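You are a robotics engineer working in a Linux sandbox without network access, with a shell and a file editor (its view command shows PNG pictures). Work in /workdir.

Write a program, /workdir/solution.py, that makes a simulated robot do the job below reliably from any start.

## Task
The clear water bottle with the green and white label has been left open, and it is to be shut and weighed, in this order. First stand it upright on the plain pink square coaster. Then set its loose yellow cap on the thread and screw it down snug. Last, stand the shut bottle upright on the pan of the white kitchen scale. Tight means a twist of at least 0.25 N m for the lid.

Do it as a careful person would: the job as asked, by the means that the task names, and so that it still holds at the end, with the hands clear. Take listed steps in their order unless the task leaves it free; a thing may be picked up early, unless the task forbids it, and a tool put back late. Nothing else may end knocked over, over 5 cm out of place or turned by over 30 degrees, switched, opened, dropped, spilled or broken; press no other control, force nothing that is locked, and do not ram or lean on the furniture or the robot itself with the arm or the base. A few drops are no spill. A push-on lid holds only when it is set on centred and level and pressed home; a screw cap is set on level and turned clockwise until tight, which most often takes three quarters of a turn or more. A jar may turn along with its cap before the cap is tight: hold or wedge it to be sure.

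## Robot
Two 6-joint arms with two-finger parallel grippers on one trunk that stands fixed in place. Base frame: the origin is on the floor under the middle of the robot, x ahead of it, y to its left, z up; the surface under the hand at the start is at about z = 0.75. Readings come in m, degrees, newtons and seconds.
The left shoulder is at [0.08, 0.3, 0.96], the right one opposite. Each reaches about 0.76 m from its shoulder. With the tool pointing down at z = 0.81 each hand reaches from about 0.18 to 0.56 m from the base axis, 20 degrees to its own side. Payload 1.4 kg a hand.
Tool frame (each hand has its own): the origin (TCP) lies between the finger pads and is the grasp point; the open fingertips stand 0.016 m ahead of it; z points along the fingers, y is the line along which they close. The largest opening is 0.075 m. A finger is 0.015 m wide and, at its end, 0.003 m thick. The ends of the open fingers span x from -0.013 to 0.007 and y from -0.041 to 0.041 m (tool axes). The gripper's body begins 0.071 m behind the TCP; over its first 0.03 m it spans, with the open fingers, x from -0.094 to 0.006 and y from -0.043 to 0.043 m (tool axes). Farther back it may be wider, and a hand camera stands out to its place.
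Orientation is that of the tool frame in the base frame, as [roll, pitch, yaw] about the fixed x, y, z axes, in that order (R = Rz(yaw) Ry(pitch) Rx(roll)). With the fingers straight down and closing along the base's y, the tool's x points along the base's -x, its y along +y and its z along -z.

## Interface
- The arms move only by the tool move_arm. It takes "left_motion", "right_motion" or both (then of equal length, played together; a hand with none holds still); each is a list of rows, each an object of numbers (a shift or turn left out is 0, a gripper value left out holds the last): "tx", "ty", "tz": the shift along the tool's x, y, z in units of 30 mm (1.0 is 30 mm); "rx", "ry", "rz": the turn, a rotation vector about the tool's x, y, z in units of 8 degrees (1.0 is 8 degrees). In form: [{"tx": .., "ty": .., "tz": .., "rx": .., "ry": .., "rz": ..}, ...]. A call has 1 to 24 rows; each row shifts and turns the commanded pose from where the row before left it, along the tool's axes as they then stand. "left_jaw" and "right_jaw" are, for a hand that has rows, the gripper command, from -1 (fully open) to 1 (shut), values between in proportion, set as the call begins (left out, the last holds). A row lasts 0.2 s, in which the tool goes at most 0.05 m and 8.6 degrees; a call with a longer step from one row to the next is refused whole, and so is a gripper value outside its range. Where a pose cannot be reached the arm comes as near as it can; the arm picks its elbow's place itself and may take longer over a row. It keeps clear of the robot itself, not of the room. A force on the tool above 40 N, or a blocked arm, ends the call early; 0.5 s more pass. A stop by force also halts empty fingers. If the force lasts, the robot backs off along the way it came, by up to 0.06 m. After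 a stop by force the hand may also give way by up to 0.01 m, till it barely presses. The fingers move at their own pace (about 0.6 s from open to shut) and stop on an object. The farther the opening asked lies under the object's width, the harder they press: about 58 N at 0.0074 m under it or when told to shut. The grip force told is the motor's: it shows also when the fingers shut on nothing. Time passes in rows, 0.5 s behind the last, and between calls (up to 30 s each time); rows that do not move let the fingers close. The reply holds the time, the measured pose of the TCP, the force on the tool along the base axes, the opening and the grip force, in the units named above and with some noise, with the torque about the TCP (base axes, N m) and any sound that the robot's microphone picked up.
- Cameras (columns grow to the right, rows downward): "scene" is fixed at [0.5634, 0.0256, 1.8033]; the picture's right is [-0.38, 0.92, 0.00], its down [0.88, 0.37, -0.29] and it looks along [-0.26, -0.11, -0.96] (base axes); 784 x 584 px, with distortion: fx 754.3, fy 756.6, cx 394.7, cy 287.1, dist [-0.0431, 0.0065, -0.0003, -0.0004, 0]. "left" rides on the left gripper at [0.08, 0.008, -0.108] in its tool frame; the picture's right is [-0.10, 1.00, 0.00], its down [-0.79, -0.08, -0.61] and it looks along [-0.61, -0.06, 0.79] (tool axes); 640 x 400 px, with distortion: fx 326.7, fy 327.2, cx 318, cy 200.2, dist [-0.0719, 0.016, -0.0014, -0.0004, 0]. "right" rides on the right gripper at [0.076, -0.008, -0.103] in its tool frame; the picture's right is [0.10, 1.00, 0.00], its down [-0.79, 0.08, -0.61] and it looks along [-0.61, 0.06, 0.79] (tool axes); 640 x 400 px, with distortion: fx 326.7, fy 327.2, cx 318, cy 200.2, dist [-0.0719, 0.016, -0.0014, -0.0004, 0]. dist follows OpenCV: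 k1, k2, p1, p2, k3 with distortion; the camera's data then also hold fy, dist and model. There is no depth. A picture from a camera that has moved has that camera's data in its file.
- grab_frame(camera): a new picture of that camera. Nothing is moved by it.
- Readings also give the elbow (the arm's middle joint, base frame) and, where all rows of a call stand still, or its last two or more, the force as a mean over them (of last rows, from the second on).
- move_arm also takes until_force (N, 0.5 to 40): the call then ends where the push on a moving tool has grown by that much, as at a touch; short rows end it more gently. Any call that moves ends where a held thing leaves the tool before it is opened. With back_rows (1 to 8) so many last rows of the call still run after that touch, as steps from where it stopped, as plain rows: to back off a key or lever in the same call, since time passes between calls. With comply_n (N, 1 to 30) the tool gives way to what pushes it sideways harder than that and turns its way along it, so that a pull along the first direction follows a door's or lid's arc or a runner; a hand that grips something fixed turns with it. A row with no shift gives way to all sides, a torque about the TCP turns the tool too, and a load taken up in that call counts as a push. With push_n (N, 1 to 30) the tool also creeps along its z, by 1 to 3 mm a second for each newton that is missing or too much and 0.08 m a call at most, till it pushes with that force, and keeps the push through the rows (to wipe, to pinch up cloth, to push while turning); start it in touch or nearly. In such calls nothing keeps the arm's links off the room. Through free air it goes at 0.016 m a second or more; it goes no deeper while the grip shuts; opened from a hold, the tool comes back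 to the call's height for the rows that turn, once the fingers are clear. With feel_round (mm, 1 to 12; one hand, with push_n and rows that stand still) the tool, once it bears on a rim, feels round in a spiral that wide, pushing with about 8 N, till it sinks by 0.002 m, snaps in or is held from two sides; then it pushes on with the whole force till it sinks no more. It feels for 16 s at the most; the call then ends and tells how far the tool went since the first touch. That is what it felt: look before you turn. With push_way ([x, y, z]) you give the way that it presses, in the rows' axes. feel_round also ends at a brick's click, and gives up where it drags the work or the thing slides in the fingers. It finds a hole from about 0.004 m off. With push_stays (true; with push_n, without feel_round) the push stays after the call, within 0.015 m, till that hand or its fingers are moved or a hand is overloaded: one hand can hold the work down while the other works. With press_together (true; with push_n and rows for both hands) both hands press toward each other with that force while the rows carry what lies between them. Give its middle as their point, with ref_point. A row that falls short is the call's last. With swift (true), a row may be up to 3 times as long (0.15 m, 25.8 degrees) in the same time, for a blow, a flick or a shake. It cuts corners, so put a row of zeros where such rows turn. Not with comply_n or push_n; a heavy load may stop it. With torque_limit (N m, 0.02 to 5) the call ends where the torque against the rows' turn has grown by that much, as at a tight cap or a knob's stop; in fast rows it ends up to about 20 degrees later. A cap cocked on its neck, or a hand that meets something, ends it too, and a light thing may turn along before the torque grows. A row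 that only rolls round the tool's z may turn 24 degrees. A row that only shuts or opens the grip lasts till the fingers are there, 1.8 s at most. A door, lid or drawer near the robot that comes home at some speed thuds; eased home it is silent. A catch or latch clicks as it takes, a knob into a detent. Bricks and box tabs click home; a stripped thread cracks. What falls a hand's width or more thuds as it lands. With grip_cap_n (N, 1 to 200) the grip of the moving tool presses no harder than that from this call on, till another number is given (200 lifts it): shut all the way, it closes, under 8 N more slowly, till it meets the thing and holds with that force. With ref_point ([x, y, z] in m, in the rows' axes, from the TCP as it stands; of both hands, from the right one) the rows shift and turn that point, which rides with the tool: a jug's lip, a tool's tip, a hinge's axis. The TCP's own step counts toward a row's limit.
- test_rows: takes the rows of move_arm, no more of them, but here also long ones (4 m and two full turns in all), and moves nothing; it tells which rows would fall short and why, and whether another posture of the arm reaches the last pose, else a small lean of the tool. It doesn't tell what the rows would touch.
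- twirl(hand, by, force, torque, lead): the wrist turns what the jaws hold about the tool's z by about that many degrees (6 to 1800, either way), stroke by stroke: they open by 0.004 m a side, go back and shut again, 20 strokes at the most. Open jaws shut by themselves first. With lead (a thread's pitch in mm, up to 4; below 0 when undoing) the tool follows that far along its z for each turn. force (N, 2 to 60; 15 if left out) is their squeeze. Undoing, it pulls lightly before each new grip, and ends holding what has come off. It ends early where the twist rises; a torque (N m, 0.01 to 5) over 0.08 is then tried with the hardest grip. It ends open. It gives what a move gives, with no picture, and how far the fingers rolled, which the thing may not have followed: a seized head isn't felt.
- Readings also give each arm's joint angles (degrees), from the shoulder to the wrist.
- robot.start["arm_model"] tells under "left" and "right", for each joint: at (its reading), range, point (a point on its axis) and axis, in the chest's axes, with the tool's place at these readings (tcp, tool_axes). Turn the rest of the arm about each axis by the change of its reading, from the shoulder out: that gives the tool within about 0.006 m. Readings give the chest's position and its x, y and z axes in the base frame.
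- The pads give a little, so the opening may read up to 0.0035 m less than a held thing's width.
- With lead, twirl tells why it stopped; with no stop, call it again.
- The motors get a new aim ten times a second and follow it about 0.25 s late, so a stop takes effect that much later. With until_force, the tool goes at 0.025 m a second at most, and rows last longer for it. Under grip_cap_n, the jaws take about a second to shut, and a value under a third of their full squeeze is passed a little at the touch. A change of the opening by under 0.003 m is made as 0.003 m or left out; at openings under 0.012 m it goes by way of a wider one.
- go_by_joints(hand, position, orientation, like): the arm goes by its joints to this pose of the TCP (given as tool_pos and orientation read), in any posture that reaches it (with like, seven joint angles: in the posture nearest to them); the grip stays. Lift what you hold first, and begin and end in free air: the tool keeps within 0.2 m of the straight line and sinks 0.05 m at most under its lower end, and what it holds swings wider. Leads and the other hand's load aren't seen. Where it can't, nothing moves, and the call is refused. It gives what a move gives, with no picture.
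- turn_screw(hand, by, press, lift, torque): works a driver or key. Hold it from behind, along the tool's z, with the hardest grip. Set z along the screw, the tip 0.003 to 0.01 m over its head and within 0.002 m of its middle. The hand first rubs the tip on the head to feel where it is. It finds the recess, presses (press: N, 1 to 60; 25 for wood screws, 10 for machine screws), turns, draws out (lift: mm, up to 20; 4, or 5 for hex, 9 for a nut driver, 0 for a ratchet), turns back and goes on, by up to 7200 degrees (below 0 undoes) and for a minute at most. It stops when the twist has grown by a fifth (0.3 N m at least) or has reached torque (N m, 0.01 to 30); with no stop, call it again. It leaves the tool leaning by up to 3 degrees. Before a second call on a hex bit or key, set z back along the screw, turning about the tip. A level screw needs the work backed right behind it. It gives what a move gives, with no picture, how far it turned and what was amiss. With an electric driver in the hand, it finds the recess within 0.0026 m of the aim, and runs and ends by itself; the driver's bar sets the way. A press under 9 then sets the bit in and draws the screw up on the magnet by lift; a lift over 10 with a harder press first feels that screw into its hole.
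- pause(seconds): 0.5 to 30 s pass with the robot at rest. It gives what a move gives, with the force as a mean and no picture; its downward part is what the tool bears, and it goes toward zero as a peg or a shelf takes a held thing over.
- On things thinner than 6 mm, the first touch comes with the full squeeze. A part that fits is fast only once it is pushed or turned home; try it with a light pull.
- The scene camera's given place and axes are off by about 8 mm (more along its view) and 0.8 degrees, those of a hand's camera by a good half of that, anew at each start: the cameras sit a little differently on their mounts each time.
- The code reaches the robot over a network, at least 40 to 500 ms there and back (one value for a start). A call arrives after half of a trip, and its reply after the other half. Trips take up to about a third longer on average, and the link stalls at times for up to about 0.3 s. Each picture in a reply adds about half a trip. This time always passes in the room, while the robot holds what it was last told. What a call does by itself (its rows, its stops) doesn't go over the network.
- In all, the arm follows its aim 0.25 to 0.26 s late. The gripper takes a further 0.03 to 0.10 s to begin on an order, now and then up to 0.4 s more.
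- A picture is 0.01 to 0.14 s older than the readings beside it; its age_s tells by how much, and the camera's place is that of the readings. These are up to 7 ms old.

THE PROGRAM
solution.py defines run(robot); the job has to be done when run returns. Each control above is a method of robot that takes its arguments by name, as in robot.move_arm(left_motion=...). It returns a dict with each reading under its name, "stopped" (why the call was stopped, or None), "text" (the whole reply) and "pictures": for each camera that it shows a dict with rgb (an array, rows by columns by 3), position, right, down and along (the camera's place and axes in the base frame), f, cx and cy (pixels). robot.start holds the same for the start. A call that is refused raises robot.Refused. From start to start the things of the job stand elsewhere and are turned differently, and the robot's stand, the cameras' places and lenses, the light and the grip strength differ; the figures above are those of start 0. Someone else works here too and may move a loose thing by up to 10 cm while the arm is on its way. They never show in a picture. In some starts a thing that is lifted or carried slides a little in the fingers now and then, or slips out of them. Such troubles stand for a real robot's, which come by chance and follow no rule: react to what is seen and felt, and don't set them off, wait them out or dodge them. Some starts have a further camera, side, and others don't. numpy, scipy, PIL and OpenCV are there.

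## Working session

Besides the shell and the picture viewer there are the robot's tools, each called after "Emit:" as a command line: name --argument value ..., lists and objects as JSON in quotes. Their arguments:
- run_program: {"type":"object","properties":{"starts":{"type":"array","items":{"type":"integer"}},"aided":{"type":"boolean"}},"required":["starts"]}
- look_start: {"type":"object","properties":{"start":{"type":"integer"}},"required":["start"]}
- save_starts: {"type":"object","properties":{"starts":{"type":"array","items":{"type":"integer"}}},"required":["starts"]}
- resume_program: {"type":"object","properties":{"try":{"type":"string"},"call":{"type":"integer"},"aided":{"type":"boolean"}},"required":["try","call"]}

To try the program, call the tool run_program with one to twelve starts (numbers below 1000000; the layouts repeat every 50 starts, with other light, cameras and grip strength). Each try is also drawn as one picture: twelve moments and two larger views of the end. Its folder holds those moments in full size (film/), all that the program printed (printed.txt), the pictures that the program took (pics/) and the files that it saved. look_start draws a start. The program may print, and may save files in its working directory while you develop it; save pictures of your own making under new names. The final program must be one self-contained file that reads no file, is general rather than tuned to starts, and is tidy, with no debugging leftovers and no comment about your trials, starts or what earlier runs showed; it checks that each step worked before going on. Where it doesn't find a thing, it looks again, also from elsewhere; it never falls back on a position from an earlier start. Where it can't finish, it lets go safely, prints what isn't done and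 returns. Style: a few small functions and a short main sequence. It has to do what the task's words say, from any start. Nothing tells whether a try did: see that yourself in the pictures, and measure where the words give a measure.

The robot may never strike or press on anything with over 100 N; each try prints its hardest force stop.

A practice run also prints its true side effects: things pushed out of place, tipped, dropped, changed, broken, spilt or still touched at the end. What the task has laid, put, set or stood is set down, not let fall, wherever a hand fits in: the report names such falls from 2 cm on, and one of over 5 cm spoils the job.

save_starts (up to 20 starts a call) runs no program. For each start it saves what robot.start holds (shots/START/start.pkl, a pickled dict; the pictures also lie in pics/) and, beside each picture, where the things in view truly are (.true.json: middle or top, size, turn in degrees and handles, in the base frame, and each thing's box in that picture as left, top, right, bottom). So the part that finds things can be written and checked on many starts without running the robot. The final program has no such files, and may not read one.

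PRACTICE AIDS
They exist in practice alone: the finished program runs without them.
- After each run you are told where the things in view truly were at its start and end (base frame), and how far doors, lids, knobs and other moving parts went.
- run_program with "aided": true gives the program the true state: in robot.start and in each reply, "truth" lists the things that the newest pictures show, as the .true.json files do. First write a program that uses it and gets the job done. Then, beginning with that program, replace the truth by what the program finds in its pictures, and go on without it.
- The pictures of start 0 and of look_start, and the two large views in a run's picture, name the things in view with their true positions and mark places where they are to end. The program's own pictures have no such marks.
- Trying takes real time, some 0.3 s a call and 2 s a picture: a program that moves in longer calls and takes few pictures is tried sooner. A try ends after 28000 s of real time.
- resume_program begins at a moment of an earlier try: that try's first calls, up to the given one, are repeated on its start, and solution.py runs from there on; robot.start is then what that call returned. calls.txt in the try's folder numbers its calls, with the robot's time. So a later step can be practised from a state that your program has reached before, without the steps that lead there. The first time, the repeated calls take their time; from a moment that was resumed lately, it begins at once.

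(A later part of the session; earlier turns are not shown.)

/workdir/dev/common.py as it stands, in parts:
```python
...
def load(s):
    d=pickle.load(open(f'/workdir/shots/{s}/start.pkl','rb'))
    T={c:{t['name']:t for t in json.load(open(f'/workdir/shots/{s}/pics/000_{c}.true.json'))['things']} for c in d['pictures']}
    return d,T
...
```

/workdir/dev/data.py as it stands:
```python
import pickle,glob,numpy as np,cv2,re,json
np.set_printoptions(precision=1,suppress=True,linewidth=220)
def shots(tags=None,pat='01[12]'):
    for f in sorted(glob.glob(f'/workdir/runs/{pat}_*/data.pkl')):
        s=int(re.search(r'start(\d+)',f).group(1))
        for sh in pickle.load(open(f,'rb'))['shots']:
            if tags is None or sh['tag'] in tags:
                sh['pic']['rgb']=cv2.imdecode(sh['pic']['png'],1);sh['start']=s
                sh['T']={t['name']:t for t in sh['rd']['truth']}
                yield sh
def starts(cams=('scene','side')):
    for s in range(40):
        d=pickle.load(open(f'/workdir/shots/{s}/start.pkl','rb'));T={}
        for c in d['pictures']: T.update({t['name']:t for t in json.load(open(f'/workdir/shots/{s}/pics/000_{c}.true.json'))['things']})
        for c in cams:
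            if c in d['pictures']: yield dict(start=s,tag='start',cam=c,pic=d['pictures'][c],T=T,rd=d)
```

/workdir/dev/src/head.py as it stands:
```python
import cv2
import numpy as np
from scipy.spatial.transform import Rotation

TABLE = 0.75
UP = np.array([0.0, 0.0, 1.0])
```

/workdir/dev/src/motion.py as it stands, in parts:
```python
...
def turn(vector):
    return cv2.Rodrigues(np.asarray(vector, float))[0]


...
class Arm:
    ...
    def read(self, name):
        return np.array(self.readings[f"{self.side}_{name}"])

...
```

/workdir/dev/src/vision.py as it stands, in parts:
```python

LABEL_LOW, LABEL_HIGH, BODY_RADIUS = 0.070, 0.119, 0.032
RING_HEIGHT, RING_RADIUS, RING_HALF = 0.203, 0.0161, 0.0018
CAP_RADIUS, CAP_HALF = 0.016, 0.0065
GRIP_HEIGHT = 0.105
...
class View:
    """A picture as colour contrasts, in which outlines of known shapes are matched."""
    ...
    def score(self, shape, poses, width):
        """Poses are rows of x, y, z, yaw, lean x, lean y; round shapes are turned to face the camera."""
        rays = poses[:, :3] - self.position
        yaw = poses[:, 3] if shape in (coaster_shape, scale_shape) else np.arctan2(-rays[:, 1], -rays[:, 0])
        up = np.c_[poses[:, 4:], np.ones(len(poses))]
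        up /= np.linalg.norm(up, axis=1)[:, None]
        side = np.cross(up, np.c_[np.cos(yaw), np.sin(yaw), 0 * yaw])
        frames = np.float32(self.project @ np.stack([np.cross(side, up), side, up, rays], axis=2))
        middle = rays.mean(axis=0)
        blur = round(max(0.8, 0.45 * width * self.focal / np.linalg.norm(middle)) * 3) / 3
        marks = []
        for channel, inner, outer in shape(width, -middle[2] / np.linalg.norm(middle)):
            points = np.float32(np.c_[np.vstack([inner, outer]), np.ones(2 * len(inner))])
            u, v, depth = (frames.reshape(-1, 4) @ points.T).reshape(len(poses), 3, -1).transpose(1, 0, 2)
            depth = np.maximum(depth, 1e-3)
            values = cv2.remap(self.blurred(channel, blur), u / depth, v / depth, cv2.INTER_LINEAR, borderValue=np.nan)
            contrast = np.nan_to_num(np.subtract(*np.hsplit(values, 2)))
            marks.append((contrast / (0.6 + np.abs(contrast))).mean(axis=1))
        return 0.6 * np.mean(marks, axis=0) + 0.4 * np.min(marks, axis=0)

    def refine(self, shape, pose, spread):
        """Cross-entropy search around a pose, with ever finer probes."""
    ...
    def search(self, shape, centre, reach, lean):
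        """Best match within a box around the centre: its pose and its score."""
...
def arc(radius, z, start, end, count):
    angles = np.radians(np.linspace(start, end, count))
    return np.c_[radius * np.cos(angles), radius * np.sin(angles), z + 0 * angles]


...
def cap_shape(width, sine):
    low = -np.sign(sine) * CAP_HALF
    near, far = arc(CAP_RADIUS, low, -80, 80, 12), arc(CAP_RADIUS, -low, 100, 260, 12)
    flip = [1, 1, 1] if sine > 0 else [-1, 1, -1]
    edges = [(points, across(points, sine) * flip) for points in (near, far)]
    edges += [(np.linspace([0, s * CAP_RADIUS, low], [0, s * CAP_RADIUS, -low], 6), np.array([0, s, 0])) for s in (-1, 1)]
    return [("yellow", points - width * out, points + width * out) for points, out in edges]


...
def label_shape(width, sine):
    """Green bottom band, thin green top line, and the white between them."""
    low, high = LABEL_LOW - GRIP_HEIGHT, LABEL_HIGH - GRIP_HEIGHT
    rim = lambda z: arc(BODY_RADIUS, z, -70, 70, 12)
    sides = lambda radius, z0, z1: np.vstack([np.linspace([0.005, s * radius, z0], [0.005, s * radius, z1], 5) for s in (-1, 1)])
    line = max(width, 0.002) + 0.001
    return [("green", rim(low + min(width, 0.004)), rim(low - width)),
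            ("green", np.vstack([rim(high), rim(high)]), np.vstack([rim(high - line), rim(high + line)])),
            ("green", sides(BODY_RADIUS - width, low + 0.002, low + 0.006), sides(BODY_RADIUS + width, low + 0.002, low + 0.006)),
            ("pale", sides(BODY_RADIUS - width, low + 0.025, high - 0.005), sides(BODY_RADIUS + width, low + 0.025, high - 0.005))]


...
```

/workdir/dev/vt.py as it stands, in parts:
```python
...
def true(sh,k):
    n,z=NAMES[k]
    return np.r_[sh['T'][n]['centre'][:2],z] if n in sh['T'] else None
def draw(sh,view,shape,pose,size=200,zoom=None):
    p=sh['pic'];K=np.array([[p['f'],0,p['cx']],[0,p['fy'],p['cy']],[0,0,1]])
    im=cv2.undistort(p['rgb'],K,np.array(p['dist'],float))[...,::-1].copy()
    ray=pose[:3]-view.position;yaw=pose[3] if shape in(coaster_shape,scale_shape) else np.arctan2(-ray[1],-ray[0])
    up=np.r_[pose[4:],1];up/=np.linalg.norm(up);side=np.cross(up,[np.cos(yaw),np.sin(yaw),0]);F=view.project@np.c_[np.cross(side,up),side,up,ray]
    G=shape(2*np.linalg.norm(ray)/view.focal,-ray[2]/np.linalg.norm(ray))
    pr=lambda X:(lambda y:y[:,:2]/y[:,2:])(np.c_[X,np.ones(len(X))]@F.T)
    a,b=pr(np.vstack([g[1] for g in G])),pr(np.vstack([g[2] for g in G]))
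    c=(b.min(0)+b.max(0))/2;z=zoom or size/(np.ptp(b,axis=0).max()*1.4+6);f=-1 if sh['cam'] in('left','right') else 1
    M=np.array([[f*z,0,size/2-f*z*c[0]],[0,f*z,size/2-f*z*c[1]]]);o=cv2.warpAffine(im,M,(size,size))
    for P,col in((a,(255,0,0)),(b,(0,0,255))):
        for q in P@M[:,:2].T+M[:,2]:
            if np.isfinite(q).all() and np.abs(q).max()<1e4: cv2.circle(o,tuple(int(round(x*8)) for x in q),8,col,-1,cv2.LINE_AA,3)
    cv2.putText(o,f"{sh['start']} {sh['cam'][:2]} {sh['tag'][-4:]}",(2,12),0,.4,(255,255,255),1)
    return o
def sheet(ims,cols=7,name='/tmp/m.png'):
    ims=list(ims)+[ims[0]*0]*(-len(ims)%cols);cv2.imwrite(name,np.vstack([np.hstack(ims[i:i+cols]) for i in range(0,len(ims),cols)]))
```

View /tmp/m.png

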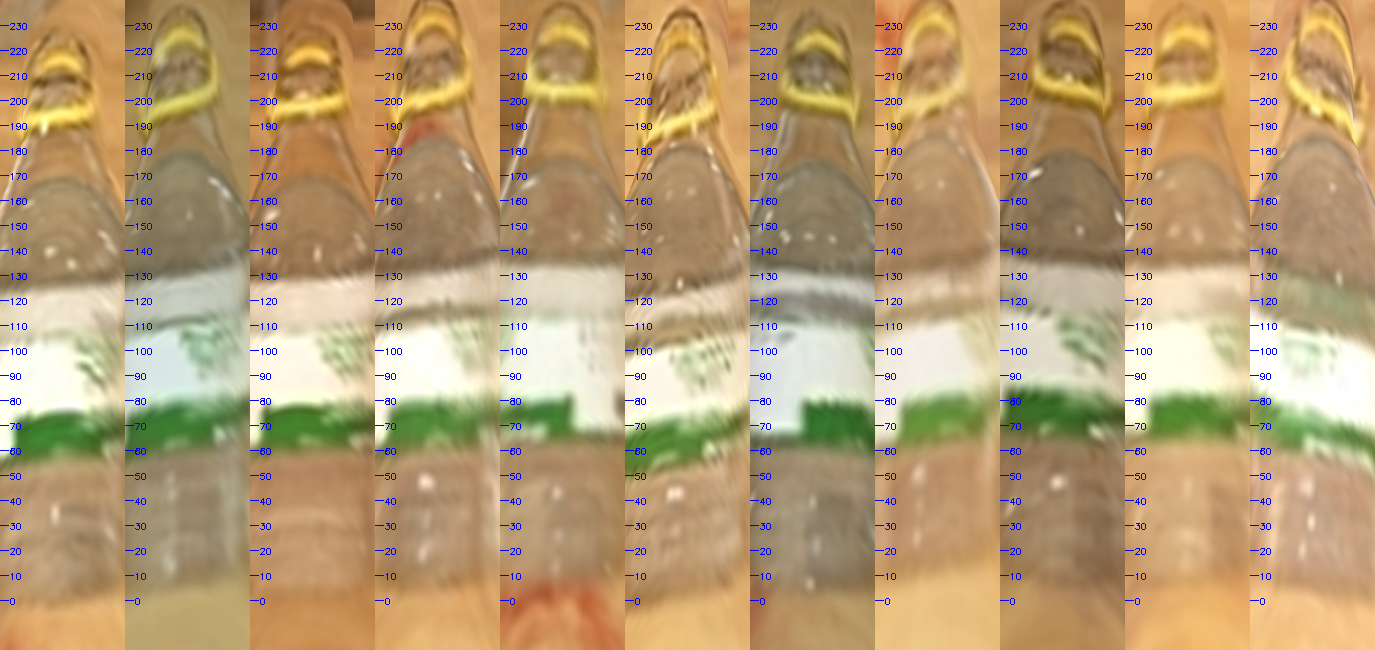

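```bash
cd /workdir/dev; sed -i 's/0.070, 0.119, 0.032/0.0615, 0.1108, 0.032/; s/0.203, 0.0161, 0.0018/0.199, 0.0161, 0.0018/' src/vision.py; sed -i 's/rim(low + min(width, 0.004))/rim(low + min(width, 0.003))/; s/low + 0.002, low + 0.006/low + 0.0015, low + 0.004/g' src/vision.py; cat > e8.py <<'E'
from vt import *
def table(tags,kind,shape,reach,lean,show=0):
    ims=[];E=[]
    for sh in shots(tags):
        v=View(sh['pic']);t=true(sh,kind)
        pose,s=v.search(shape,t+[0,0,.01],reach,lean)
        h=np.arctan2(*(t-v.position)[1::-1]);M=turn([0,0,-h]);E.append(np.r_[sh['start'],s*100,M@(pose[:3]-t)*1e3,np.degrees(M[:2,:2]@pose[4:])]);ims.append(draw(sh,v,shape,pose))
    E=np.array(E);n=len(tags);E=np.hstack([E[i::n] for i in range(n)]);print(tags);print(E);print(E.mean(0));return ims
table(['bottle_far','bottle_near'],'bottle',bottle_shape,[.04,.04,.04],.07)
a=table(['cap_far','cap_near'],'cap',cap_shape,[.04,.04,.03],.0)
b=table(['scale'],'scale',scale_shape,[.06,.06,.04],.05)
sheet(a+b[:7])
E
python3 e8.py
```

```text
['bottle_far', 'bottle_near']
[[  0.   46.1  17.5   8.3  26.7  -5.    2.6   0.   38.3  16.    6.5  23.7  -2.9   2.7]
 [  1.   44.2   0.4   2.5  32.1  -4.6  -2.7   1.   31.5   1.3   3.4  28.6  -3.8  -3.1]
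 [ 13.   41.1  -1.3   5.9  21.6  -2.6  -1.4  13.   29.9   2.    8.3  20.1  -3.9  -1.5]
 [ 16.   39.9  15.5  -2.6  -1.9  -1.1  -3.5  16.   40.3  13.9   0.4  -1.5  -0.1  -3.2]
 [ 19.   39.2  -2.6   3.6  32.9  -5.5  -5.1  19.   22.8   5.3  10.   34.8  -4.7  -0.3]
 [  2.   42.5   3.7  -3.    6.4  -3.    3.    2.   42.8  -0.6  -4.6   6.5  -0.7   2.8]
 [ 22.   47.7  -0.7   2.   14.6  -4.6  -5.3  22.   28.6  -1.7   6.3   9.2   1.6  -6.4]
 [ 25.   49.   -9.5  -0.6  16.3  -3.7  -1.6  25.   41.3 -11.3   1.6  13.2  -3.   -1.8]
 [ 27.   42.7   7.2   1.5  -0.1  -1.2  -1.2  27.   40.1   6.2  -0.4   2.1  -0.6  -1.5]
 [  3.   44.4  -8.5   5.5   0.8  -2.1  -1.9   3.   37.6 -10.7   3.1   0.7  -1.1  -2. ]
 [ 32.   46.1   1.7   2.2  29.2  -5.7   3.   32.   39.6   0.1   4.6  23.2  -3.9   3.2]
 [ 37.   43.   12.4   2.2  22.3  -4.3   1.1  37.   33.6  11.6   0.4  20.6  -3.8   1.3]
 [  6.   44.3   8.    1.2  24.   -3.6   2.    6.   36.2   7.4   3.5  20.2  -2.6   1.9]
 [  8.   44.9 -11.6   1.3  24.8  -4.7  -1.    8.   32.1 -13.4   7.   20.8  -4.   -0.7]]
[15.1 43.9  2.3  2.1 17.8 -3.7 -0.9 15.1 35.4  1.9  3.6 15.9 -2.4 -0.6]
['cap_far', 'cap_near']
[[  0.   67.5   5.5  -4.   -2.4   0.    0.    0.   62.8   1.1  -0.2   0.4   0.    0. ]
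 [  1.   64.7  11.1   0.6  -6.8   0.    0.    1.   58.8   9.    3.4  -2.9   0.    0. ]
 [ 13.   63.7  18.4   5.7  -9.7   0.    0.   13.   54.9  17.1   3.3  -6.4   0.    0. ]
 [ 16.   64.6  12.4   2.5  -9.6   0.    0.   16.   59.7   9.5   0.3  -6.5   0.    0. ]
 [ 19.   65.5  13.   -3.7 -11.4   0.    0.   19.   64.3   7.1  -2.3  -5.5   0.    0. ]
 [  2.   65.1  -2.    1.2 -23.3   0.    0.    2.   58.1  -2.6  -0.1 -15.2   0.    0. ]
 [ 22.   65.5   3.5  -3.7  -9.8   0.    0.   22.   61.2   2.7  -2.7  -4.6   0.    0. ]
 [ 25.   67.5  13.3  -4.5   4.7   0.    0.   25.   65.3   7.7  -4.4   8.5   0.    0. ]
 [ 27.   67.8  -8.6  -2.3 -13.4   0.    0.   27.   63.8  -7.1  -4.6  -8.2   0.    0. ]
 [  3.   68.    9.8  -3.4  -1.2   0.    0.    3.   67.1   4.3  -2.7   1.9   0.    0. ]
 [ 32.   66.2   0.3  -1.3  -3.8   0.    0.   32.   58.4  -1.4  -2.6  -0.7   0.    0. ]
 [ 37.   70.2   7.6   5.6  -4.5   0.    0.   37.   64.9   5.3   5.   -2.2   0.    0. ]
 [  6.   67.5  21.8   4.9  -2.9   0.    0.    6.   64.3  16.   -0.    0.9   0.    0. ]
 [  8.   66.9  11.9  -0.8 -17.9   0.    0.    8.   65.3   9.1  -2.1 -12.4   0.    0. ]]
[15.1 66.5  8.4 -0.2 -8.   0.   0.  15.1 62.1  5.5 -0.7 -3.8  0.   0. ]
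['scale']
[[  0.   48.9  21.    4.3  -1.9  -1.9   1.4]
 [  1.   64.   19.   -1.3   7.5  -4.1  -0.6]
 [ 13.   45.   12.   -1.3   7.7  -1.6   1.8]
 [ 16.   27.2   2.8  -5.1 -12.9   0.2   0.4]
 [ 19.   54.3  15.3  -5.5  11.3  -3.9  -1.6]
 [  2.   30.7  -0.9  -4.2   3.9  -0.3   0.9]
 [ 22.   47.2  -0.7  -4.2   7.4   0.    1.6]
 [ 25.   31.7   1.7  -5.8  13.7  -0.4   1.7]
 [ 27.   34.8  -2.8   4.    1.    3.9   0.1]
 [  3.   25.7 -10.6   6.5   8.1   0.6  -1.7]
 [ 32.   38.5  16.6  -8.3  10.2  -3.    2.6]
 [ 37.   58.8  13.1   2.5   2.5  -0.    0.4]
 [  6.   48.7  16.   -5.4   1.2  -1.1   5. ]
 [  8.   51.1   0.1  -5.9  22.6  -0.    3.7]]
[15.1 43.3  7.3 -2.1  5.9 -0.8  1.1]
```

View /tmp/m.png

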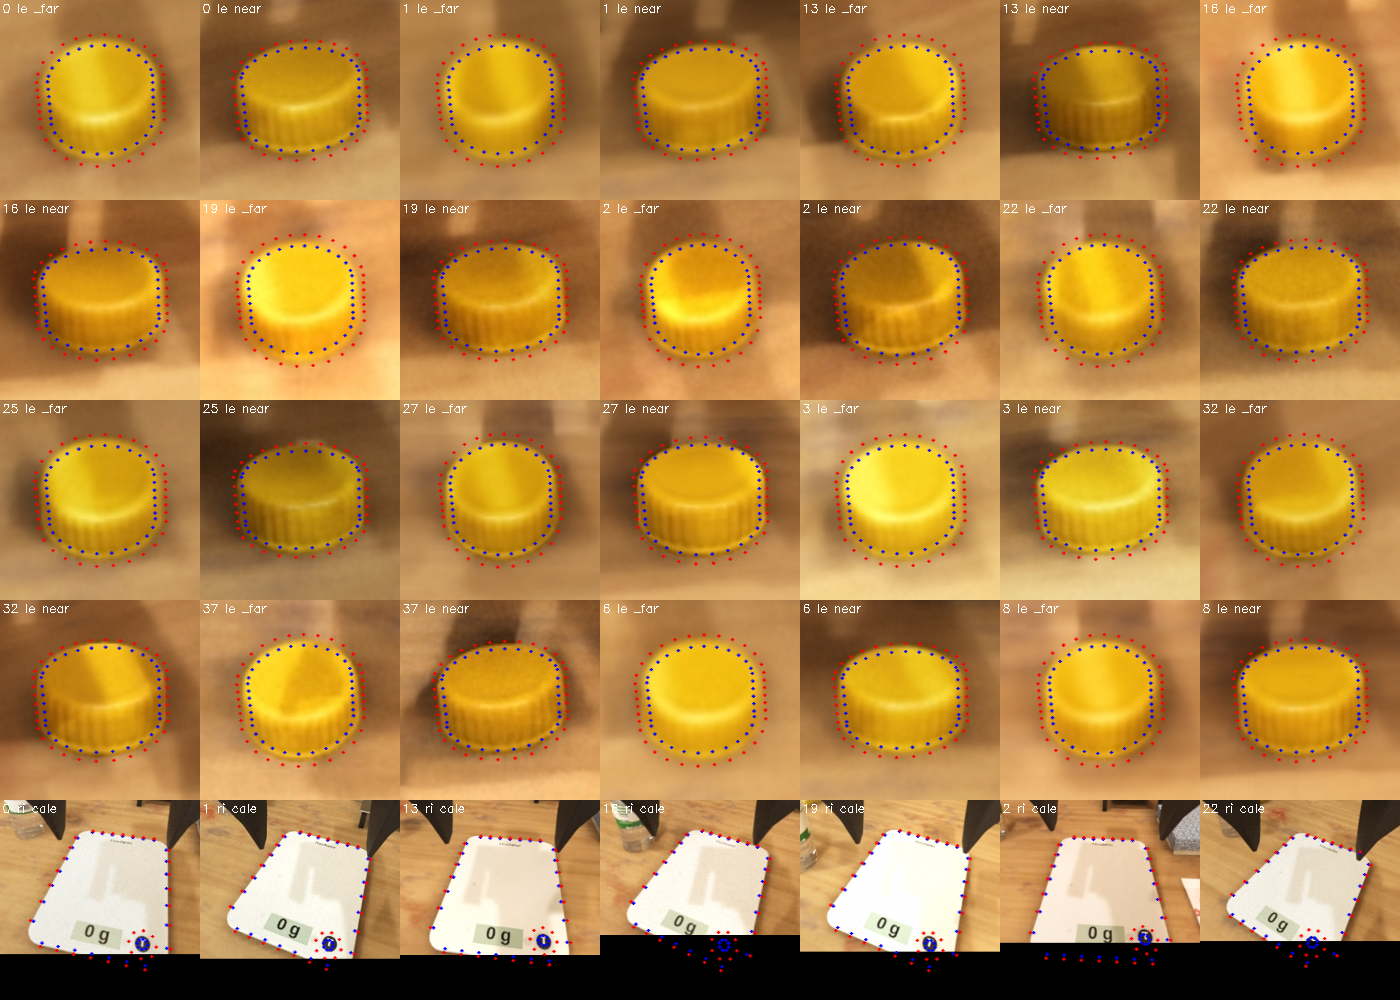

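```bash
cd /workdir/dev; cat > e10.py <<'E'
from vt import *
# back-project the median finger outline into tool axes
sh=next(s for s in shots(['park']) if s['cam']=='left');p=sh['pic'];rd=sh['rd']
R=Rotation.from_euler('xyz',rd['left_orientation'],degrees=True).as_matrix();m=R.T@(np.array(p['position'])-rd['left_tool_pos']);A=R.T@np.array([p['right'],p['down'],p['along']]).T
print(m*1e3,A.T*100)
K=np.array([[326.7,0,318],[0,327.2,200.2],[0,0,1]]);D=np.array([-0.0719,0.016,-0.0014,-0.0004,0])
o1={1:(-2.5,1.5),5:(-5.5,4.5),10:(-9.5,5.5),15:(-12.5,7.5),20:(-16.5,8.5),25:(-20.5,9.5),30:(-23.5,9.5)}
o2={1:(-1.5,2.5),5:(-4.5,5.5),10:(-4.5,9.5),15:(-4.5,14.5),20:(-4.5,18.5),25:(-4.5,22.5),30:(-4.5,26.5)}
for tip,o in(((227,168.5),o1),((406,154.5),o2)):
    for k in(0,1):
        px=np.array([tip]+[(tip[0]+v[k],tip[1]+r) for r,v in o.items()],float)
        ray=np.c_[cv2.undistortPoints(px[:,None],K,D)[:,0],np.ones(len(px))]@A.T
        m0=np.array([.08,.0077,-.1065]);P=m0+ray*((0.007-m0[0])/ray[:,0])[:,None];Q=m0+ray*((0.016-m0[2])/ray[:,2])[:,None]
        print('x=7:',(P[:,1:]*1e3).round(1).tolist(),'\n   z=16:',(Q[:,:2]*1e3).round(1).tolist())
E
python3 e10.py
```

```text
Traceback (most recent call last):
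  File "/workdir/dev/e10.py", line 4, in <module>
    R=Rotation.from_euler('xyz',rd['left_orientation'],degrees=True).as_matrix();m=R.T@(np.array(p['position'])-rd['left_tool_pos']);A=R.T@np.array([p['right'],p['down'],p['along']]).T
                                ~~^^^^^^^^^^^^^^^^^^^^
KeyError: 'left_orientation'
```

```bash
cd /workdir/dev; python3 - <<'E'
from vt import *
sh=next(s for s in shots(['park']) if s['cam']=='left');print(sh['rd'].keys())
for s in (0,1,2,3):
  d=pickle.load(open(f'/workdir/shots/{s}/start.pkl','rb'))
  for c in ('left','right'):
    p=d['pictures'][c];R=Rotation.from_euler('xyz',d[c+'_orientation'],degrees=True).as_matrix();print(c,R.T@(np.array(p['position'])-d[c+'_tool_pos'])*1e3,(np.array([p['right'],p['down'],p['along']])@R).ravel()*100,p['f'],p['cx'])
E
sed -i "s/^sh=next.*/sh=next(starts(['left']));p=sh['pic'];rd=sh['rd']/" e10.py; python3 e10.py
```

```text
dict_keys(['stopped', 'taken', 'truth'])
left [  79.2    7.1 -106.6] [ -9.7  99.5  -0.1 -78.8  -7.8 -61.1 -60.9  -5.8  79.1] 326.7 318.0
right [  76.5   -8.5 -103.2] [  9.8  99.5  -0.1 -78.7   7.7 -61.2 -60.8   6.1  79.1] 326.7 318.0
left [  79.     8.  -106.9] [ -9.7  99.5   0.1 -78.7  -7.7 -61.2 -60.9  -6.   79.1] 326.7 318.0
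right [  79.3   -8.5 -107.9] [  9.8  99.5  -0.1 -78.7   7.7 -61.3 -61.    6.1  79. ] 326.7 318.0
left [  79.1    7.7 -107.1] [ -9.8  99.5  -0.1 -78.9  -7.8 -61.  -60.7  -5.8  79.2] 326.7 318.0
right [  79.8   -8.6 -107.7] [  9.9  99.5  -0.1 -78.8   7.8 -61.1 -60.8   6.1  79.2] 326.7 318.0
left [  79.2    7.4 -106.9] [ -9.8  99.5  -0.1 -78.7  -7.8 -61.2 -60.9  -5.9  79.1] 326.7 318.0
right [  80.    -8.6 -107.9] [  9.6  99.5  -0.  -78.7   7.6 -61.2 -60.9   5.9  79.1] 326.7 318.0
[  79.2    7.1 -106.6] [[ -9.7  99.5  -0.1]
 [-78.8  -7.8 -61.1]
 [-60.9  -5.8  79.1]]
x=7: [[-39.9, 16.6], [-40.9, 16.0], [-41.6, 12.8], [-42.4, 9.0], [-42.8, 5.4], [-43.6, 1.9], [-44.4, -1.5], [-44.7, -4.7]] 
   z=16: [[7.4, -39.7], [7.0, -41.0], [5.0, -42.9], [2.6, -45.4], [0.1, -47.6], [-2.5, -50.3], [-5.1, -53.1], [-7.9, -55.4]]
x=7: [[-39.9, 16.6], [-39.0, 15.7], [-36.9, 12.1], [-35.6, 8.0], [-33.9, 4.1], [-32.7, 0.4], [-31.6, -3.2], [-30.9, -6.5]] 
   z=16: [[7.4, -39.7], [6.8, -39.2], [4.6, -38.4], [1.9, -38.6], [-0.9, -38.4], [-3.7, -38.6], [-6.5, -38.9], [-9.4, -39.6]]
x=7: [[38.7, 15.6], [37.9, 14.9], [36.0, 11.8], [35.2, 8.0], [34.4, 4.3], [33.7, 0.7], [33.0, -2.7], [32.4, -5.9]] 
   z=16: [[6.8, 38.8], [6.3, 38.2], [4.4, 37.0], [1.9, 37.1], [-0.7, 37.3], [-3.4, 37.4], [-6.1, 37.6], [-8.9, 37.7]]
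x=7: [[38.7, 15.6], [39.5, 14.6], [40.0, 11.2], [40.7, 7.1], [41.8, 3.2], [42.4, -0.5], [43.0, -4.1], [43.6, -7.5]] 
   z=16: [[6.8, 38.8], [6.2, 39.9], [4.0, 41.4], [1.3, 43.3], [-1.5, 45.8], [-4.4, 47.8], [-7.3, 50.0], [-10.3, 52.1]]
```

```bash
cd /workdir/dev; python3 - <<'E'
s=open('src/vision.py').read()
s=s.replace("yaw = poses[:, 3] if shape in (coaster_shape, scale_shape) else","yaw = poses[:, 3] if shape in (coaster_shape, scale_shape, finger_shape) else")
s+='''

def finger_shape(width, sine):
    """Inner and outer edge of each open fingertip, in the tool's axes."""
    groups = []
    for s in (-1, 1):
        inner, outer = np.linspace([0.002, s * 0.0378, 0.016], [-0.009, s * 0.0378, 0.016], 8), np.linspace([0.007, s * 0.0412, 0.01], [0.007, s * 0.0441, -0.007], 8)
        out = np.array([0, s * width, 0])
        groups += [("dark", inner + out, inner - out), ("dark", outer - out, outer + out)]
    return groups
'''
s=s.replace("near, far = arc(CAP_RADIUS, low, -80, 80, 12), arc(CAP_RADIUS, -low, 100, 260, 12)","near, far = arc(CAP_RADIUS, low, -80, 80, 12), arc(CAP_RADIUS - CAP_ROUND, -low, 100, 260, 12)")
s=s.replace("np.linspace([0, s * CAP_RADIUS, low], [0, s * CAP_RADIUS, -low], 6)","np.linspace([0, s * CAP_RADIUS, -0.8 * CAP_HALF], [0, s * CAP_RADIUS, 0.6 * CAP_HALF], 6)")
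s=s.replace("CAP_RADIUS, CAP_HALF = 0.016, 0.0065","CAP_RADIUS, CAP_HALF, CAP_ROUND = 0.0157, 0.0063, 0.0008")
open('src/vision.py','w').write(s)
s=open('vt.py').read()
s=s.replace("(coaster_shape,scale_shape) else","(coaster_shape,scale_shape,finger_shape) else")
s+='''
MOUNT=dict(left=([.0795,.0078,-.1069],[[-.097,.995,0],[-.788,-.078,-.611],[-.609,-.059,.791]]),right=([.0798,-.0083,-.1077],[[.098,.995,0],[-.787,.077,-.612],[-.609,.06,.791]]))
def tool_view(sh):
    m,A=MOUNT[sh['cam']];return View(dict(sh['pic'],position=m,right=A[0],down=A[1],along=A[2]))
'''
open('vt.py','w').write(s)
E
cat > e11.py <<'E'
from vt import *
import collections
D=collections.defaultdict(list);ims=[]
for sh in list(shots(['park','cap_far','scale','bottle_far']))+[s for s in starts(['left','right']) if s['start'] in(0,1,2,3,6,8,13,16,19,22,25,27,32,37)]:
    if sh['cam'] not in MOUNT: continue
    v=tool_view(sh);pose,s=v.refine(finger_shape,np.zeros(6),np.array([.003,.003,.003,0,0,0]))
    D[sh['start'],sh['cam']].append(np.r_[s*100,pose[:3]*1e3])
    if sh['tag']=='park':ims.append(draw(sh,v,finger_shape,pose,350)[110:240])
for k,v in sorted(D.items()): print(k,*v)
sheet(ims[:16],4)
E
python3 e11.py
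```

```text
(0, 'left') [70.8  2.4  1.7 -7.1] [66.2  2.3  1.7 -6.7] [63.4  2.3  1.8 -6.8]
(0, 'right') [69.5 -7.3 -0.2  7.7] [63.9 -7.3 -0.2  8.4] [64.2 -7.2 -0.2  8.1] [52.2 -7.3 -0.1  8.2]
(1, 'left') [67.6 -3.3  3.2 -3.6] [63.8 -3.2  3.2 -3.3] [58.4 -3.2  3.2 -3.1]
(1, 'right') [69.5 -5.7 -3.6  5.3] [64.1 -5.7 -3.6  5.3] [63.8 -5.7 -3.6  5.6] [58.9 -5.7 -3.6  5.5]
(2, 'left') [71.2  7.  -0.4 -1.3] [64.   6.9 -0.4 -0.9] [65.9  7.1 -0.4 -1.2]
(2, 'right') [68.7 -4.3 -6.  -7.6] [55.1 -4.5 -6.1 -6. ] [59.2 -4.2 -6.  -7.3] [66.9 -4.3 -6.  -6.9]
(3, 'left') [68.5 -0.2 -1.5 -3.5] [62.4 -0.3 -1.5 -3.3] [59.4 -0.3 -1.5 -2.8]
(3, 'right') [ 65.6   7.3  -0.6 -11. ] [55.3  7.  -0.7 -9.3] [ 65.3   7.5  -0.5 -11. ] [ 60.5   7.4  -0.6 -11.2]
(6, 'left') [66.9 -7.4  1.8  2.9] [63.2 -7.5  1.8  2.8] [59.2 -7.4  1.8  2.7]
(6, 'right') [68.2 -6.  -2.2  7.2] [65.7 -6.  -2.2  7.6] [62.4 -5.9 -2.3  7.9] [53.7 -6.  -2.2  8.2]
(8, 'left') [71.4  0.8 -2.6  6.4] [49.6  0.7 -2.5  4.4] [65.7  0.7 -2.6  6.7]
(8, 'right') [ 71.7   4.6  -3.1 -13.6] [ 51.9   4.6  -2.7 -11.6] [ 63.5   4.6  -3.2 -12.8] [ 58.8   4.7  -3.1 -13. ]
(13, 'left') [70.3 -7.3  1.9  3.6] [69.3 -7.5  1.9  4. ] [62.1 -7.4  2.   3.9]
(13, 'right') [66.  -3.9 -0.1 -1.5] [33.6 -5.2 -0.6  1.6] [66.7 -4.   0.  -0.2] [65.4 -4.   0.1 -0.9]
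(16, 'left') [68.9 -1.1 -0.7  4. ] [65.6 -1.3 -0.7  4.2] [61.  -1.2 -0.7  4.4]
(16, 'right') [65.9 -2.3  2.4  8.9] [35.6 -3.4  2.1 11.8] [61.5 -2.2  2.3  9.1] [55.  -2.3  2.5  9.6]
(19, 'left') [68.5 -0.6 -2.6  1.8] [59.5 -0.7 -2.5  2.1] [59.  -0.6 -2.5  2.1]
(19, 'right') [66.1 -4.3 -4.3  1.1] [56.8 -4.2 -4.3  1.4] [66.2 -4.1 -4.2  0.9] [54.  -4.3 -4.3  1.3]
(22, 'left') [69.1 -0.5 -0.9 -5.3] [64.9 -0.5 -0.9 -5.8] [64.  -0.5 -0.9 -5.1]
(22, 'right') [68.8  5.6 -0.8 -0.4] [56.3  5.5 -0.8  0.4] [65.2  5.6 -0.8  0.2] [58.7  5.6 -0.8  0.3]
(25, 'left') [70.5 -1.7  0.6 -3.6] [66.6 -1.7  0.5 -3.6] [64.9 -1.6  0.6 -3.4]
(25, 'right') [68.4  1.3 -1.7 -9.7] [63.5  1.2 -1.6 -8.7] [64.7  1.2 -1.6 -8.8] [62.6  1.3 -1.6 -9.5]
(27, 'left') [71.9  7.6 -2.6 -9.6] [70.   7.5 -2.5 -9.7] [61.2  7.2 -2.6 -7.9]
(27, 'right') [66.3 -3.2 -0.3  0.8] [60.7 -3.2 -0.3  0.9] [64.6 -3.3 -0.3  0.7] [51.2 -3.  -0.2 -0.5]
(32, 'left') [71.9  8.   0.  -8.5] [61.9  8.   0.1 -8.6] [66.2  8.   0.1 -8.8]
(32, 'right') [65.  -5.1  0.4  0.6] [64.8 -5.   0.3  0.9] [59.6 -5.   0.4  0.9] [65.6 -5.1  0.3  0.6]
(37, 'left') [71.5 -0.4  5.1 -3.7] [73.1 -0.4  5.1 -3.6] [62.6 -0.4  5.1 -3.5]
(37, 'right') [65.  -6.6 -4.6  4.7] [25.7 -4.8 -3.7 -1. ] [63.6 -6.9 -4.7  6.4] [59.5 -6.8 -4.7  6.8]
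```

View /tmp/m.png

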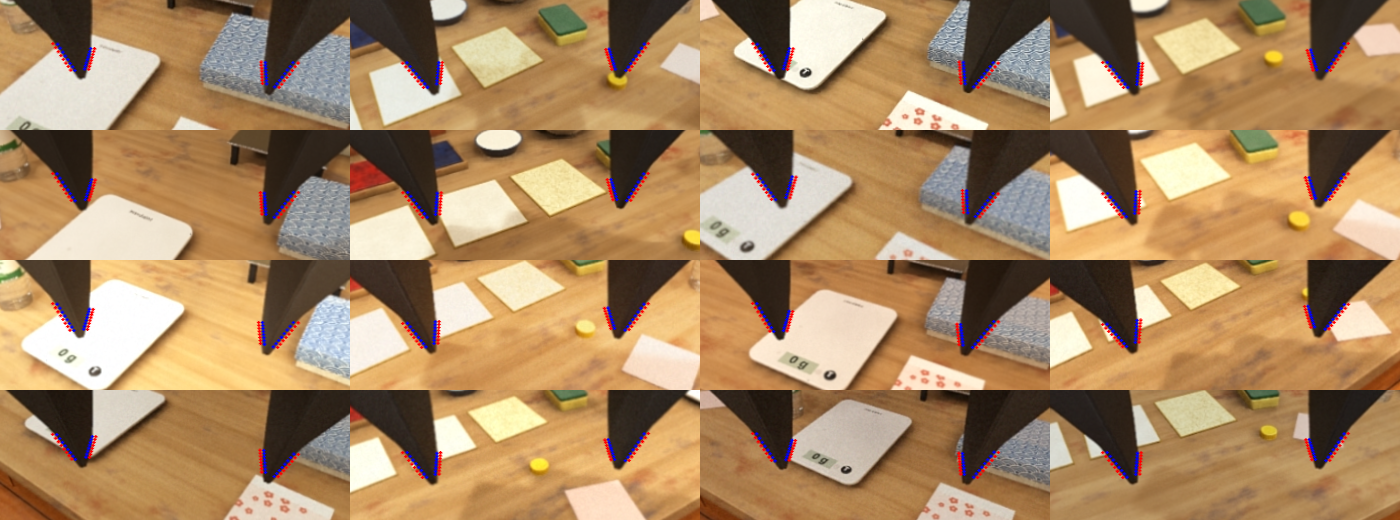

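```bash
cd /workdir/dev; cat >> vt.py <<'E'
_SH={}
def view(sh):
    if sh['cam'] not in MOUNT: return View(sh['pic'])
    k=sh['start'],sh['cam']
    if k not in _SH:
        d=pickle.load(open(f'/workdir/shots/{k[0]}/start.pkl','rb'))
        _SH[k]=-tool_view(dict(pic=d['pictures'][k[1]],cam=k[1])).refine(finger_shape,np.zeros(6),np.array([.004,.004,.005,0,0,0]))[0][:3]
    p=sh['pic'];R=np.array([p['right'],p['down'],p['along']]).T@np.array(MOUNT[k[1]][1])
    return View(p,R@_SH[k])
E
sed -i "s/v=View(sh\['pic'\])/v=view(sh)/" e8.py; sed -i "s/^sheet(a+b.*/table(['coaster'],'coaster',coaster_shape,[.06,.06,.04],.05)/" e8.py; python3 e8.py
```

```text
['bottle_far', 'bottle_near']
[[ 0.  45.8  8.4  8.8 21.7 -5.   2.6  0.  38.3  7.   7.1 18.7 -2.9  2.6]
 [ 1.  44.5 -5.9  6.1 28.1 -4.6 -2.8  1.  32.6 -5.7  7.1 24.2 -3.6 -3.1]
 [13.  39.2 17.   6.6 26.7 -7.5 -1.3 13.  29.9  1.9  8.2 16.  -3.9 -1.5]
 [16.  39.1  6.  -4.8 -1.6 -1.1 -3.5 16.  40.3  3.9 -1.7 -1.4 -0.1 -3.2]
 [19.  37.7 -4.5  7.8 29.4 -5.5 -5.2 19.  22.8  2.8 14.4 31.  -4.7 -0.4]
 [ 2.  42.3  9.3  3.1  0.5 -3.1  2.9  2.  42.7  5.2  1.4  0.6 -0.8  2.8]
 [22.  47.8  0.2  2.8 20.  -4.6 -5.3 22.  30.9 -2.3  7.5 16.2 -2.7 -5.5]
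 [25.  49.  -0.2  0.7 15.1 -3.6 -1.6 25.  38.9 -2.1  2.6 11.9 -2.8 -1.8]
 [27.  42.9  6.7  1.6 -3.1 -1.1 -1.2 27.  40.   6.  -0.2 -0.9 -0.5 -1.5]
 [ 3.  44.5  4.3  5.5  5.1 -2.  -1.9  3.  37.9  2.4  3.   5.3 -1.1 -2.1]
 [32.  47.5 -0.1  1.9 24.5 -5.8  3.  32.  39.5 -1.7  4.3 18.5 -3.9  3.2]
 [37.  42.9  4.1  7.2 17.4 -4.3  1.1 37.  33.7  3.6  5.5 15.7 -3.9  1.2]
 [ 6.  44.4 -1.2  3.7 20.2 -3.6  2.   6.  36.2 -2.2  6.1 16.4 -2.6  1.9]
 [ 8.  44.9  2.2  3.9 26.  -4.7 -1.1  8.  32.2  0.4  9.5 22.2 -4.1 -0.8]]
[15.1 43.7  3.3  3.9 16.4 -4.  -0.9 15.1 35.4  1.4  5.3 13.9 -2.7 -0.6]
['cap_far', 'cap_near']
[[  0.   67.6   5.4  -5.6  -1.6   0.    0.    0.   63.4   2.6  -1.8  -1.2   0.    0. ]
 [  1.   64.9   4.6  -2.7  -5.6   0.    0.    1.   59.3   3.7  -0.   -3.8   0.    0. ]
 [ 13.   66.    8.4   3.1  -8.4   0.    0.   13.   55.5  11.5   0.8  -7.8   0.    0. ]
 [ 16.   63.9   6.    2.9  -2.4   0.    0.   16.   60.   10.    0.6  -5.2   0.    0. ]
 [ 19.   65.6   5.1  -1.   -3.8   0.    0.   19.   62.    0.8   0.2  -0.5   0.    0. ]
 [  2.   65.8   0.2   1.9 -15.1   0.    0.    2.   58.3   0.3   0.5  -9.    0.    0. ]
 [ 22.   65.8  -0.2  -2.7  -8.4   0.    0.   22.   61.9   1.3  -1.6  -6.5   0.    0. ]
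 [ 25.   67.3   7.9  -4.9   6.3   0.    0.   25.   62.4  10.7  -5.    3.7   0.    0. ]
 [ 27.   67.8  -2.6   0.6 -11.8   0.    0.   27.   64.6   0.5  -1.5  -9.4   0.    0. ]
 [  3.   69.8   5.7  -1.7   1.2   0.    0.    3.   67.5   1.5  -1.1   2.    0.    0. ]
 [ 32.   67.6  11.3  -1.   -6.9   0.    0.   32.   58.4   6.9  -2.2  -1.3   0.    0. ]
 [ 37.   70.2   3.6   0.3  -2.    0.    0.   37.   62.7   2.3  -0.4  -1.8   0.    0. ]
 [  6.   68.8  11.9   2.6  -2.1   0.    0.    6.   67.1   3.8  -2.4   2.7   0.    0. ]
 [  8.   67.    3.6   1.8  -5.7   0.    0.    8.   65.3   7.9   0.5  -7.3   0.    0. ]]
[15.1 67.   5.1 -0.5 -4.7  0.   0.  15.1 62.   4.5 -0.9 -3.2  0.   0. ]
['scale']
[[ 0.  49.3 11.6  5.3  3.4 -1.4  1.7]
 [ 1.  64.1 11.8  2.9 11.5 -3.6 -0.4]
 [13.  46.1  8.6 -1.3  5.5 -1.6  1.7]
 [16.  27.5 -2.4 -7.3 -4.3  0.6  0.3]
 [19.  55.2 11.2 -0.5 11.7 -3.3 -1. ]
 [ 2.  30.2 -1.9  1.8 -4.  -0.1  0.9]
 [22.  24.7  2.2  8.9 23.4  7.9  6. ]
 [25.  31.5  6.4 -4.7  4.6 -0.8  1.2]
 [27.  34.6 -5.5  4.3 -0.3  3.9  0.1]
 [ 3.  25.5  0.4  6.3 -0.3  0.6 -1.7]
 [32.  38.6 11.8 -8.6  9.2 -2.8  2.5]
 [37.  59.1  4.7  8.   6.6 -0.   0.4]
 [ 6.  49.   7.9 -2.7  7.  -1.1  4.9]
 [ 8.  50.1  8.7 -3.2 12.3  0.1  3.8]]
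[15.1 41.8  5.4  0.7  6.2 -0.1  1.5]
['coaster']
[[  0.   68.3   6.6  -4.2   5.4  -2.    1.2]
 [  1.   64.6   1.   -9.2   5.4  -1.6   1.8]
 [ 13.   65.5  -2.    4.2  -1.4  -0.2  -1.5]
 [ 16.   70.6  -0.4   4.8   4.7  -0.   -0.9]
 [ 19.   72.5  -2.8   3.7   2.5   0.2   0.6]
 [  2.   65.2 -22.4   4.  -10.9   2.8   0.9]
 [ 22.   67.1  -6.4  -7.5  -4.8   0.6   0.7]
 [ 25.   26.7  43.   77.8 -49.1 -14.    2.8]
 [ 27.   67.3 -18.9  -2.7 -12.6   3.1   0.6]
 [  3.   67.8   5.1   5.4   2.9  -2.3   0. ]
 [ 32.   27.3  -3.    1.9  15.8   8.2  -4.1]
 [ 37.   67.6  -0.9   1.5   0.5  -0.8   0.9]
 [  6.   68.2   6.6   4.5   3.2  -1.9  -3.9]
 [  8.   68.4  -4.6   2.2  -2.4   0.4  -0.2]]
[15.1 61.9  0.1  6.2 -2.9 -0.5 -0.1]
```

```bash
cd /workdir/dev; cat > e12.py <<'E'
from vt import *
import vt
G=vt.__dict__
S=[(sh,view(sh)) for sh in shots(['cap_far','cap_near'])]
P=[v.search(cap_shape,true(sh,'cap'),[.03,.03,.03],0)[0] for sh,v in S]
def total(lean=.03):
    R=[v.refine(cap_shape,p,np.array([.002,.002,.002,0,lean,lean])) for (sh,v),p in zip(S,P)]
    rng=[np.linalg.norm(r[0][:3]-v.position)-np.linalg.norm(true(sh,'cap')-v.position) for (sh,v),r in zip(S,R)]
    return np.mean([r[1] for r in R]),np.array(rng)*1e3,np.degrees([r[0][4:] for r in R])
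for lean in(0,.03):
    a,b=total(lean),total(lean);print('repeat',np.std(a[1]-b[1])/1.41,np.std(a[2]-b[2],0)/1.41,'range',a[1][0::2].round(1),a[1][1::2].round(1),np.std(a[1][0::2]-a[1][1::2]))
for R,H,C in [(.0157,.0063,.0008),(.0153,.0063,.0008),(.0153,.006,.0008),(.0153,.0065,.0008),(.0153,.0063,.0014),(.0153,.0063,.0002),(.0155,.0063,.0014),(.0155,.0065,.002)]:
    G.update(CAP_RADIUS=R,CAP_HALF=H,CAP_ROUND=C);s,r,l=total(0);print(R,H,C,'%.3f'%s,'far %.1f near %.1f sd diff %.1f'%(r[0::2].mean(),r[1::2].mean(),np.std(r[0::2]-r[1::2])))
E
python3 e12.py
```

```text
repeat 0.07160473490670995 [0. 0.] range [ 4.1  7.1  6.2  3.1  5.  10.5  5.4  1.8  6.6  2.   5.4  4.1  5.1  5.3] [ 2.7  5.1  5.6  1.4  1.   5.5  4.6 -0.6  6.1  0.2  5.1  2.7  1.4  2.8] 1.3590396396089355
repeat 0.2131702075772478 [0.2 0. ] range [4.8 6.7 6.4 1.5 5.8 9.9 4.3 1.8 3.9 1.1 4.8 3.2 4.9 5.9] [2.4 6.3 5.2 0.5 0.8 3.7 1.7 0.  2.9 0.1 5.9 3.1 2.6 2.1] 1.8845536308862894
0.0157 0.0063 0.0008 0.640 far 5.1 near 3.1 sd diff 1.4
0.0153 0.0063 0.0008 0.643 far -0.1 near -0.8 sd diff 1.3
0.0153 0.006 0.0008 0.644 far -1.0 near -1.6 sd diff 2.3
0.0153 0.0065 0.0008 0.642 far 1.1 near -0.1 sd diff 1.5
0.0153 0.0063 0.0014 0.645 far -1.5 near -1.5 sd diff 2.2
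0.0153 0.0063 0.0002 0.640 far 2.0 near 0.1 sd diff 1.1
0.0155 0.0063 0.0014 0.643 far 0.9 near 0.4 sd diff 1.4
0.0155 0.0065 0.002 0.643 far 0.1 near 0.3 sd diff 1.9
```

```bash
cd /workdir/dev; sed -i 's/0.0157, 0.0063, 0.0008/0.0154, 0.0064, 0.0008/' src/vision.py; cat > e13.py <<'E'
from vt import *
import collections
SH=dict(cap=cap_shape,bottle=bottle_shape,coaster=coaster_shape,scale=scale_shape)
res=collections.defaultdict(list);t0=time.time();n=0
for sh in list(shots(['park']))+list(starts()):
    v=view(sh);hand=sh['cam'] in MOUNT
    kind=sh['cam'] if hand else ('head' if sh['pic']['position'][2]<1.6 and sh['cam']=='scene' else sh['cam'])
    for k in (sys.argv[1:] or SH):
        t=true(sh,k)
        if t is None: continue
        pose,s=v.search(SH[k],[.55,0,t[2]],[.32,.5,.04*hand],.05*hand);n+=1
        e=np.linalg.norm(pose[:2]-t[:2]);res[k,kind+'/'+sh['tag']].append((sh['start'],s,e))
print((time.time()-t0)/n)
for k,r in sorted(res.items()):
    ok=[x for x in r if x[2]<.06];bad=[x for x in r if x[2]>=.06]
    print(*k,'ok',len(ok),'scores',np.round(np.percentile([x[1] for x in ok] or [0],[0,15,50])*100),'err',np.round(np.percentile([x[2] for x in ok] or [0],[50,100])*1e3),'BAD',[(x[0],round(x[1]*100)) for x in bad])
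E
python3 e13.py
```

```text
0.18203009877886092
bottle head/park ok 6 scores [21. 22. 24.] err [13. 20.] BAD []
bottle head/start ok 14 scores [21. 22. 23.] err [12. 20.] BAD []
bottle left/park ok 1 scores [30. 30. 30.] err [12. 12.] BAD [(0, 23), (1, 18), (16, 24), (19, 22), (2, 21), (22, 17), (25, 27), (27, 31), (3, 19), (32, 20), (37, 23), (6, 22), (8, 22)]
bottle right/park ok 3 scores [25. 27. 31.] err [21. 22.] BAD [(0, 19), (1, 21), (13, 26), (16, 17), (19, 23), (2, 17), (22, 18), (25, 18), (27, 18), (3, 23), (6, 15)]
bottle scene/park ok 3 scores [12. 12. 14.] err [ 9. 12.] BAD [(0, 15), (2, 15), (22, 14), (32, 14), (37, 18)]
bottle scene/start ok 7 scores [14. 15. 18.] err [ 8. 24.] BAD [(0, 9), (2, 15), (4, 11), (5, 14), (7, 15), (9, 12), (11, 14), (18, 17), (22, 14), (23, 12), (28, 14), (31, 12), (32, 14), (33, 12), (35, 16), (36, 15), (37, 17), (38, 13), (39, 16)]
bottle side/park ok 3 scores [11. 13. 17.] err [12. 41.] BAD [(1, 15), (13, 18), (16, 15), (19, 18), (3, 15), (6, 18)]
bottle side/start ok 2 scores [16. 17. 18.] err [ 6. 11.] BAD [(1, 14), (3, 16), (6, 18), (12, 27), (13, 18), (15, 16), (16, 13), (17, 13), (19, 17), (20, 13), (24, 11), (25, 13), (26, 13), (29, 15), (30, 12), (34, 15)]
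cap head/park ok 4 scores [63. 65. 69.] err [ 9. 13.] BAD [(19, 38)]
cap head/start ok 14 scores [60. 65. 69.] err [13. 21.] BAD []
cap left/park ok 5 scores [61. 64. 67.] err [27. 35.] BAD [(13, 70), (16, 79), (19, 67), (37, 70), (8, 70)]
cap right/park ok 7 scores [66. 67. 68.] err [40. 60.] BAD [(19, 73), (22, 53), (27, 67)]
cap scene/park ok 5 scores [63. 65. 67.] err [10. 14.] BAD []
cap scene/start ok 24 scores [56. 62. 65.] err [12. 27.] BAD [(21, 39), (39, 43)]
cap side/park ok 6 scores [46. 56. 63.] err [ 9. 12.] BAD [(19, 49)]
cap side/start ok 17 scores [42. 59. 65.] err [ 9. 18.] BAD [(25, 45)]
coaster head/park ok 2 scores [68. 69. 69.] err [10. 12.] BAD [(13, 76), (19, 72), (3, 76), (6, 72)]
coaster head/start ok 11 scores [65. 66. 67.] err [11. 21.] BAD [(13, 77), (20, 66), (24, 69)]
coaster left/park ok 7 scores [63. 63. 65.] err [22. 40.] BAD [(1, 60), (13, 70), (16, 65), (2, 59), (25, 59), (32, 66), (8, 60)]
coaster right/park ok 6 scores [62. 63. 64.] err [39. 55.] BAD [(13, 64), (19, 68), (22, 58), (25, 43), (27, 63), (32, 66), (37, 59), (8, 58)]
coaster scene/park ok 7 scores [61. 63. 65.] err [12. 24.] BAD [(27, 75)]
coaster scene/start ok 23 scores [35. 63. 65.] err [13. 26.] BAD [(7, 77), (22, 29), (27, 75)]
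coaster side/park ok 9 scores [51. 63. 65.] err [ 9. 20.] BAD []
coaster side/start ok 18 scores [52. 61. 65.] err [ 9. 20.] BAD []
scale head/park ok 3 scores [35. 46. 70.] err [12. 18.] BAD []
scale head/start ok 14 scores [35. 58. 69.] err [12. 19.] BAD []
scale left/park ok 3 scores [32. 32. 33.] err [36. 53.] BAD [(13, 42), (16, 42), (19, 36)]
scale right/park ok 6 scores [58. 59. 66.] err [18. 47.] BAD []
scale scene/park ok 3 scores [67. 68. 71.] err [13. 30.] BAD []
scale scene/start ok 23 scores [21. 31. 60.] err [13. 39.] BAD [(28, 24), (32, 20), (37, 27)]
scale side/park ok 3 scores [28. 39. 63.] err [12. 17.] BAD []
scale side/start ok 16 scores [27. 32. 57.] err [ 9. 48.] BAD [(12, 24), (26, 28)]
```

```bash
cd /workdir/dev; python3 - <<'E'
s=open('data.py').read()
s=s.replace("                sh['T']={t['name']:t for t in sh['rd']['truth']}\n","                sh['T']=dict(start_truth(s),**{t['name']:t for t in sh['rd']['truth']})\n")
s+='''def start_truth(s):
    return {t['name']:t for f in glob.glob(f'/workdir/shots/{s}/pics/*.true.json') for t in json.load(open(f))['things']}
'''
open('data.py','w').write(s)
s=open('e13.py').read()
s=s.replace("res=coll","ims=[];res=coll").replace("res[k,kind+'/'+sh['tag']].append((sh['start'],s,e))","res[k,kind+'/'+sh['tag']].append((sh['start'],s,e))\n        if e>=.07: o=draw(sh,v,SH[k],pose,150);cv2.putText(o,k+' %.2f'%s,(2,145),0,.4,(0,255,0));ims.append((s*(2.4 if k=='bottle' else 1),o))").replace('.06]','.07]')
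s+="sheet([o for s,o in sorted(ims,key=lambda x:-x[0])[:45]],9)\n"
open('e13.py','w').write(s)
E
python3 e13.py >/dev/null
```

```text
(no output)
```

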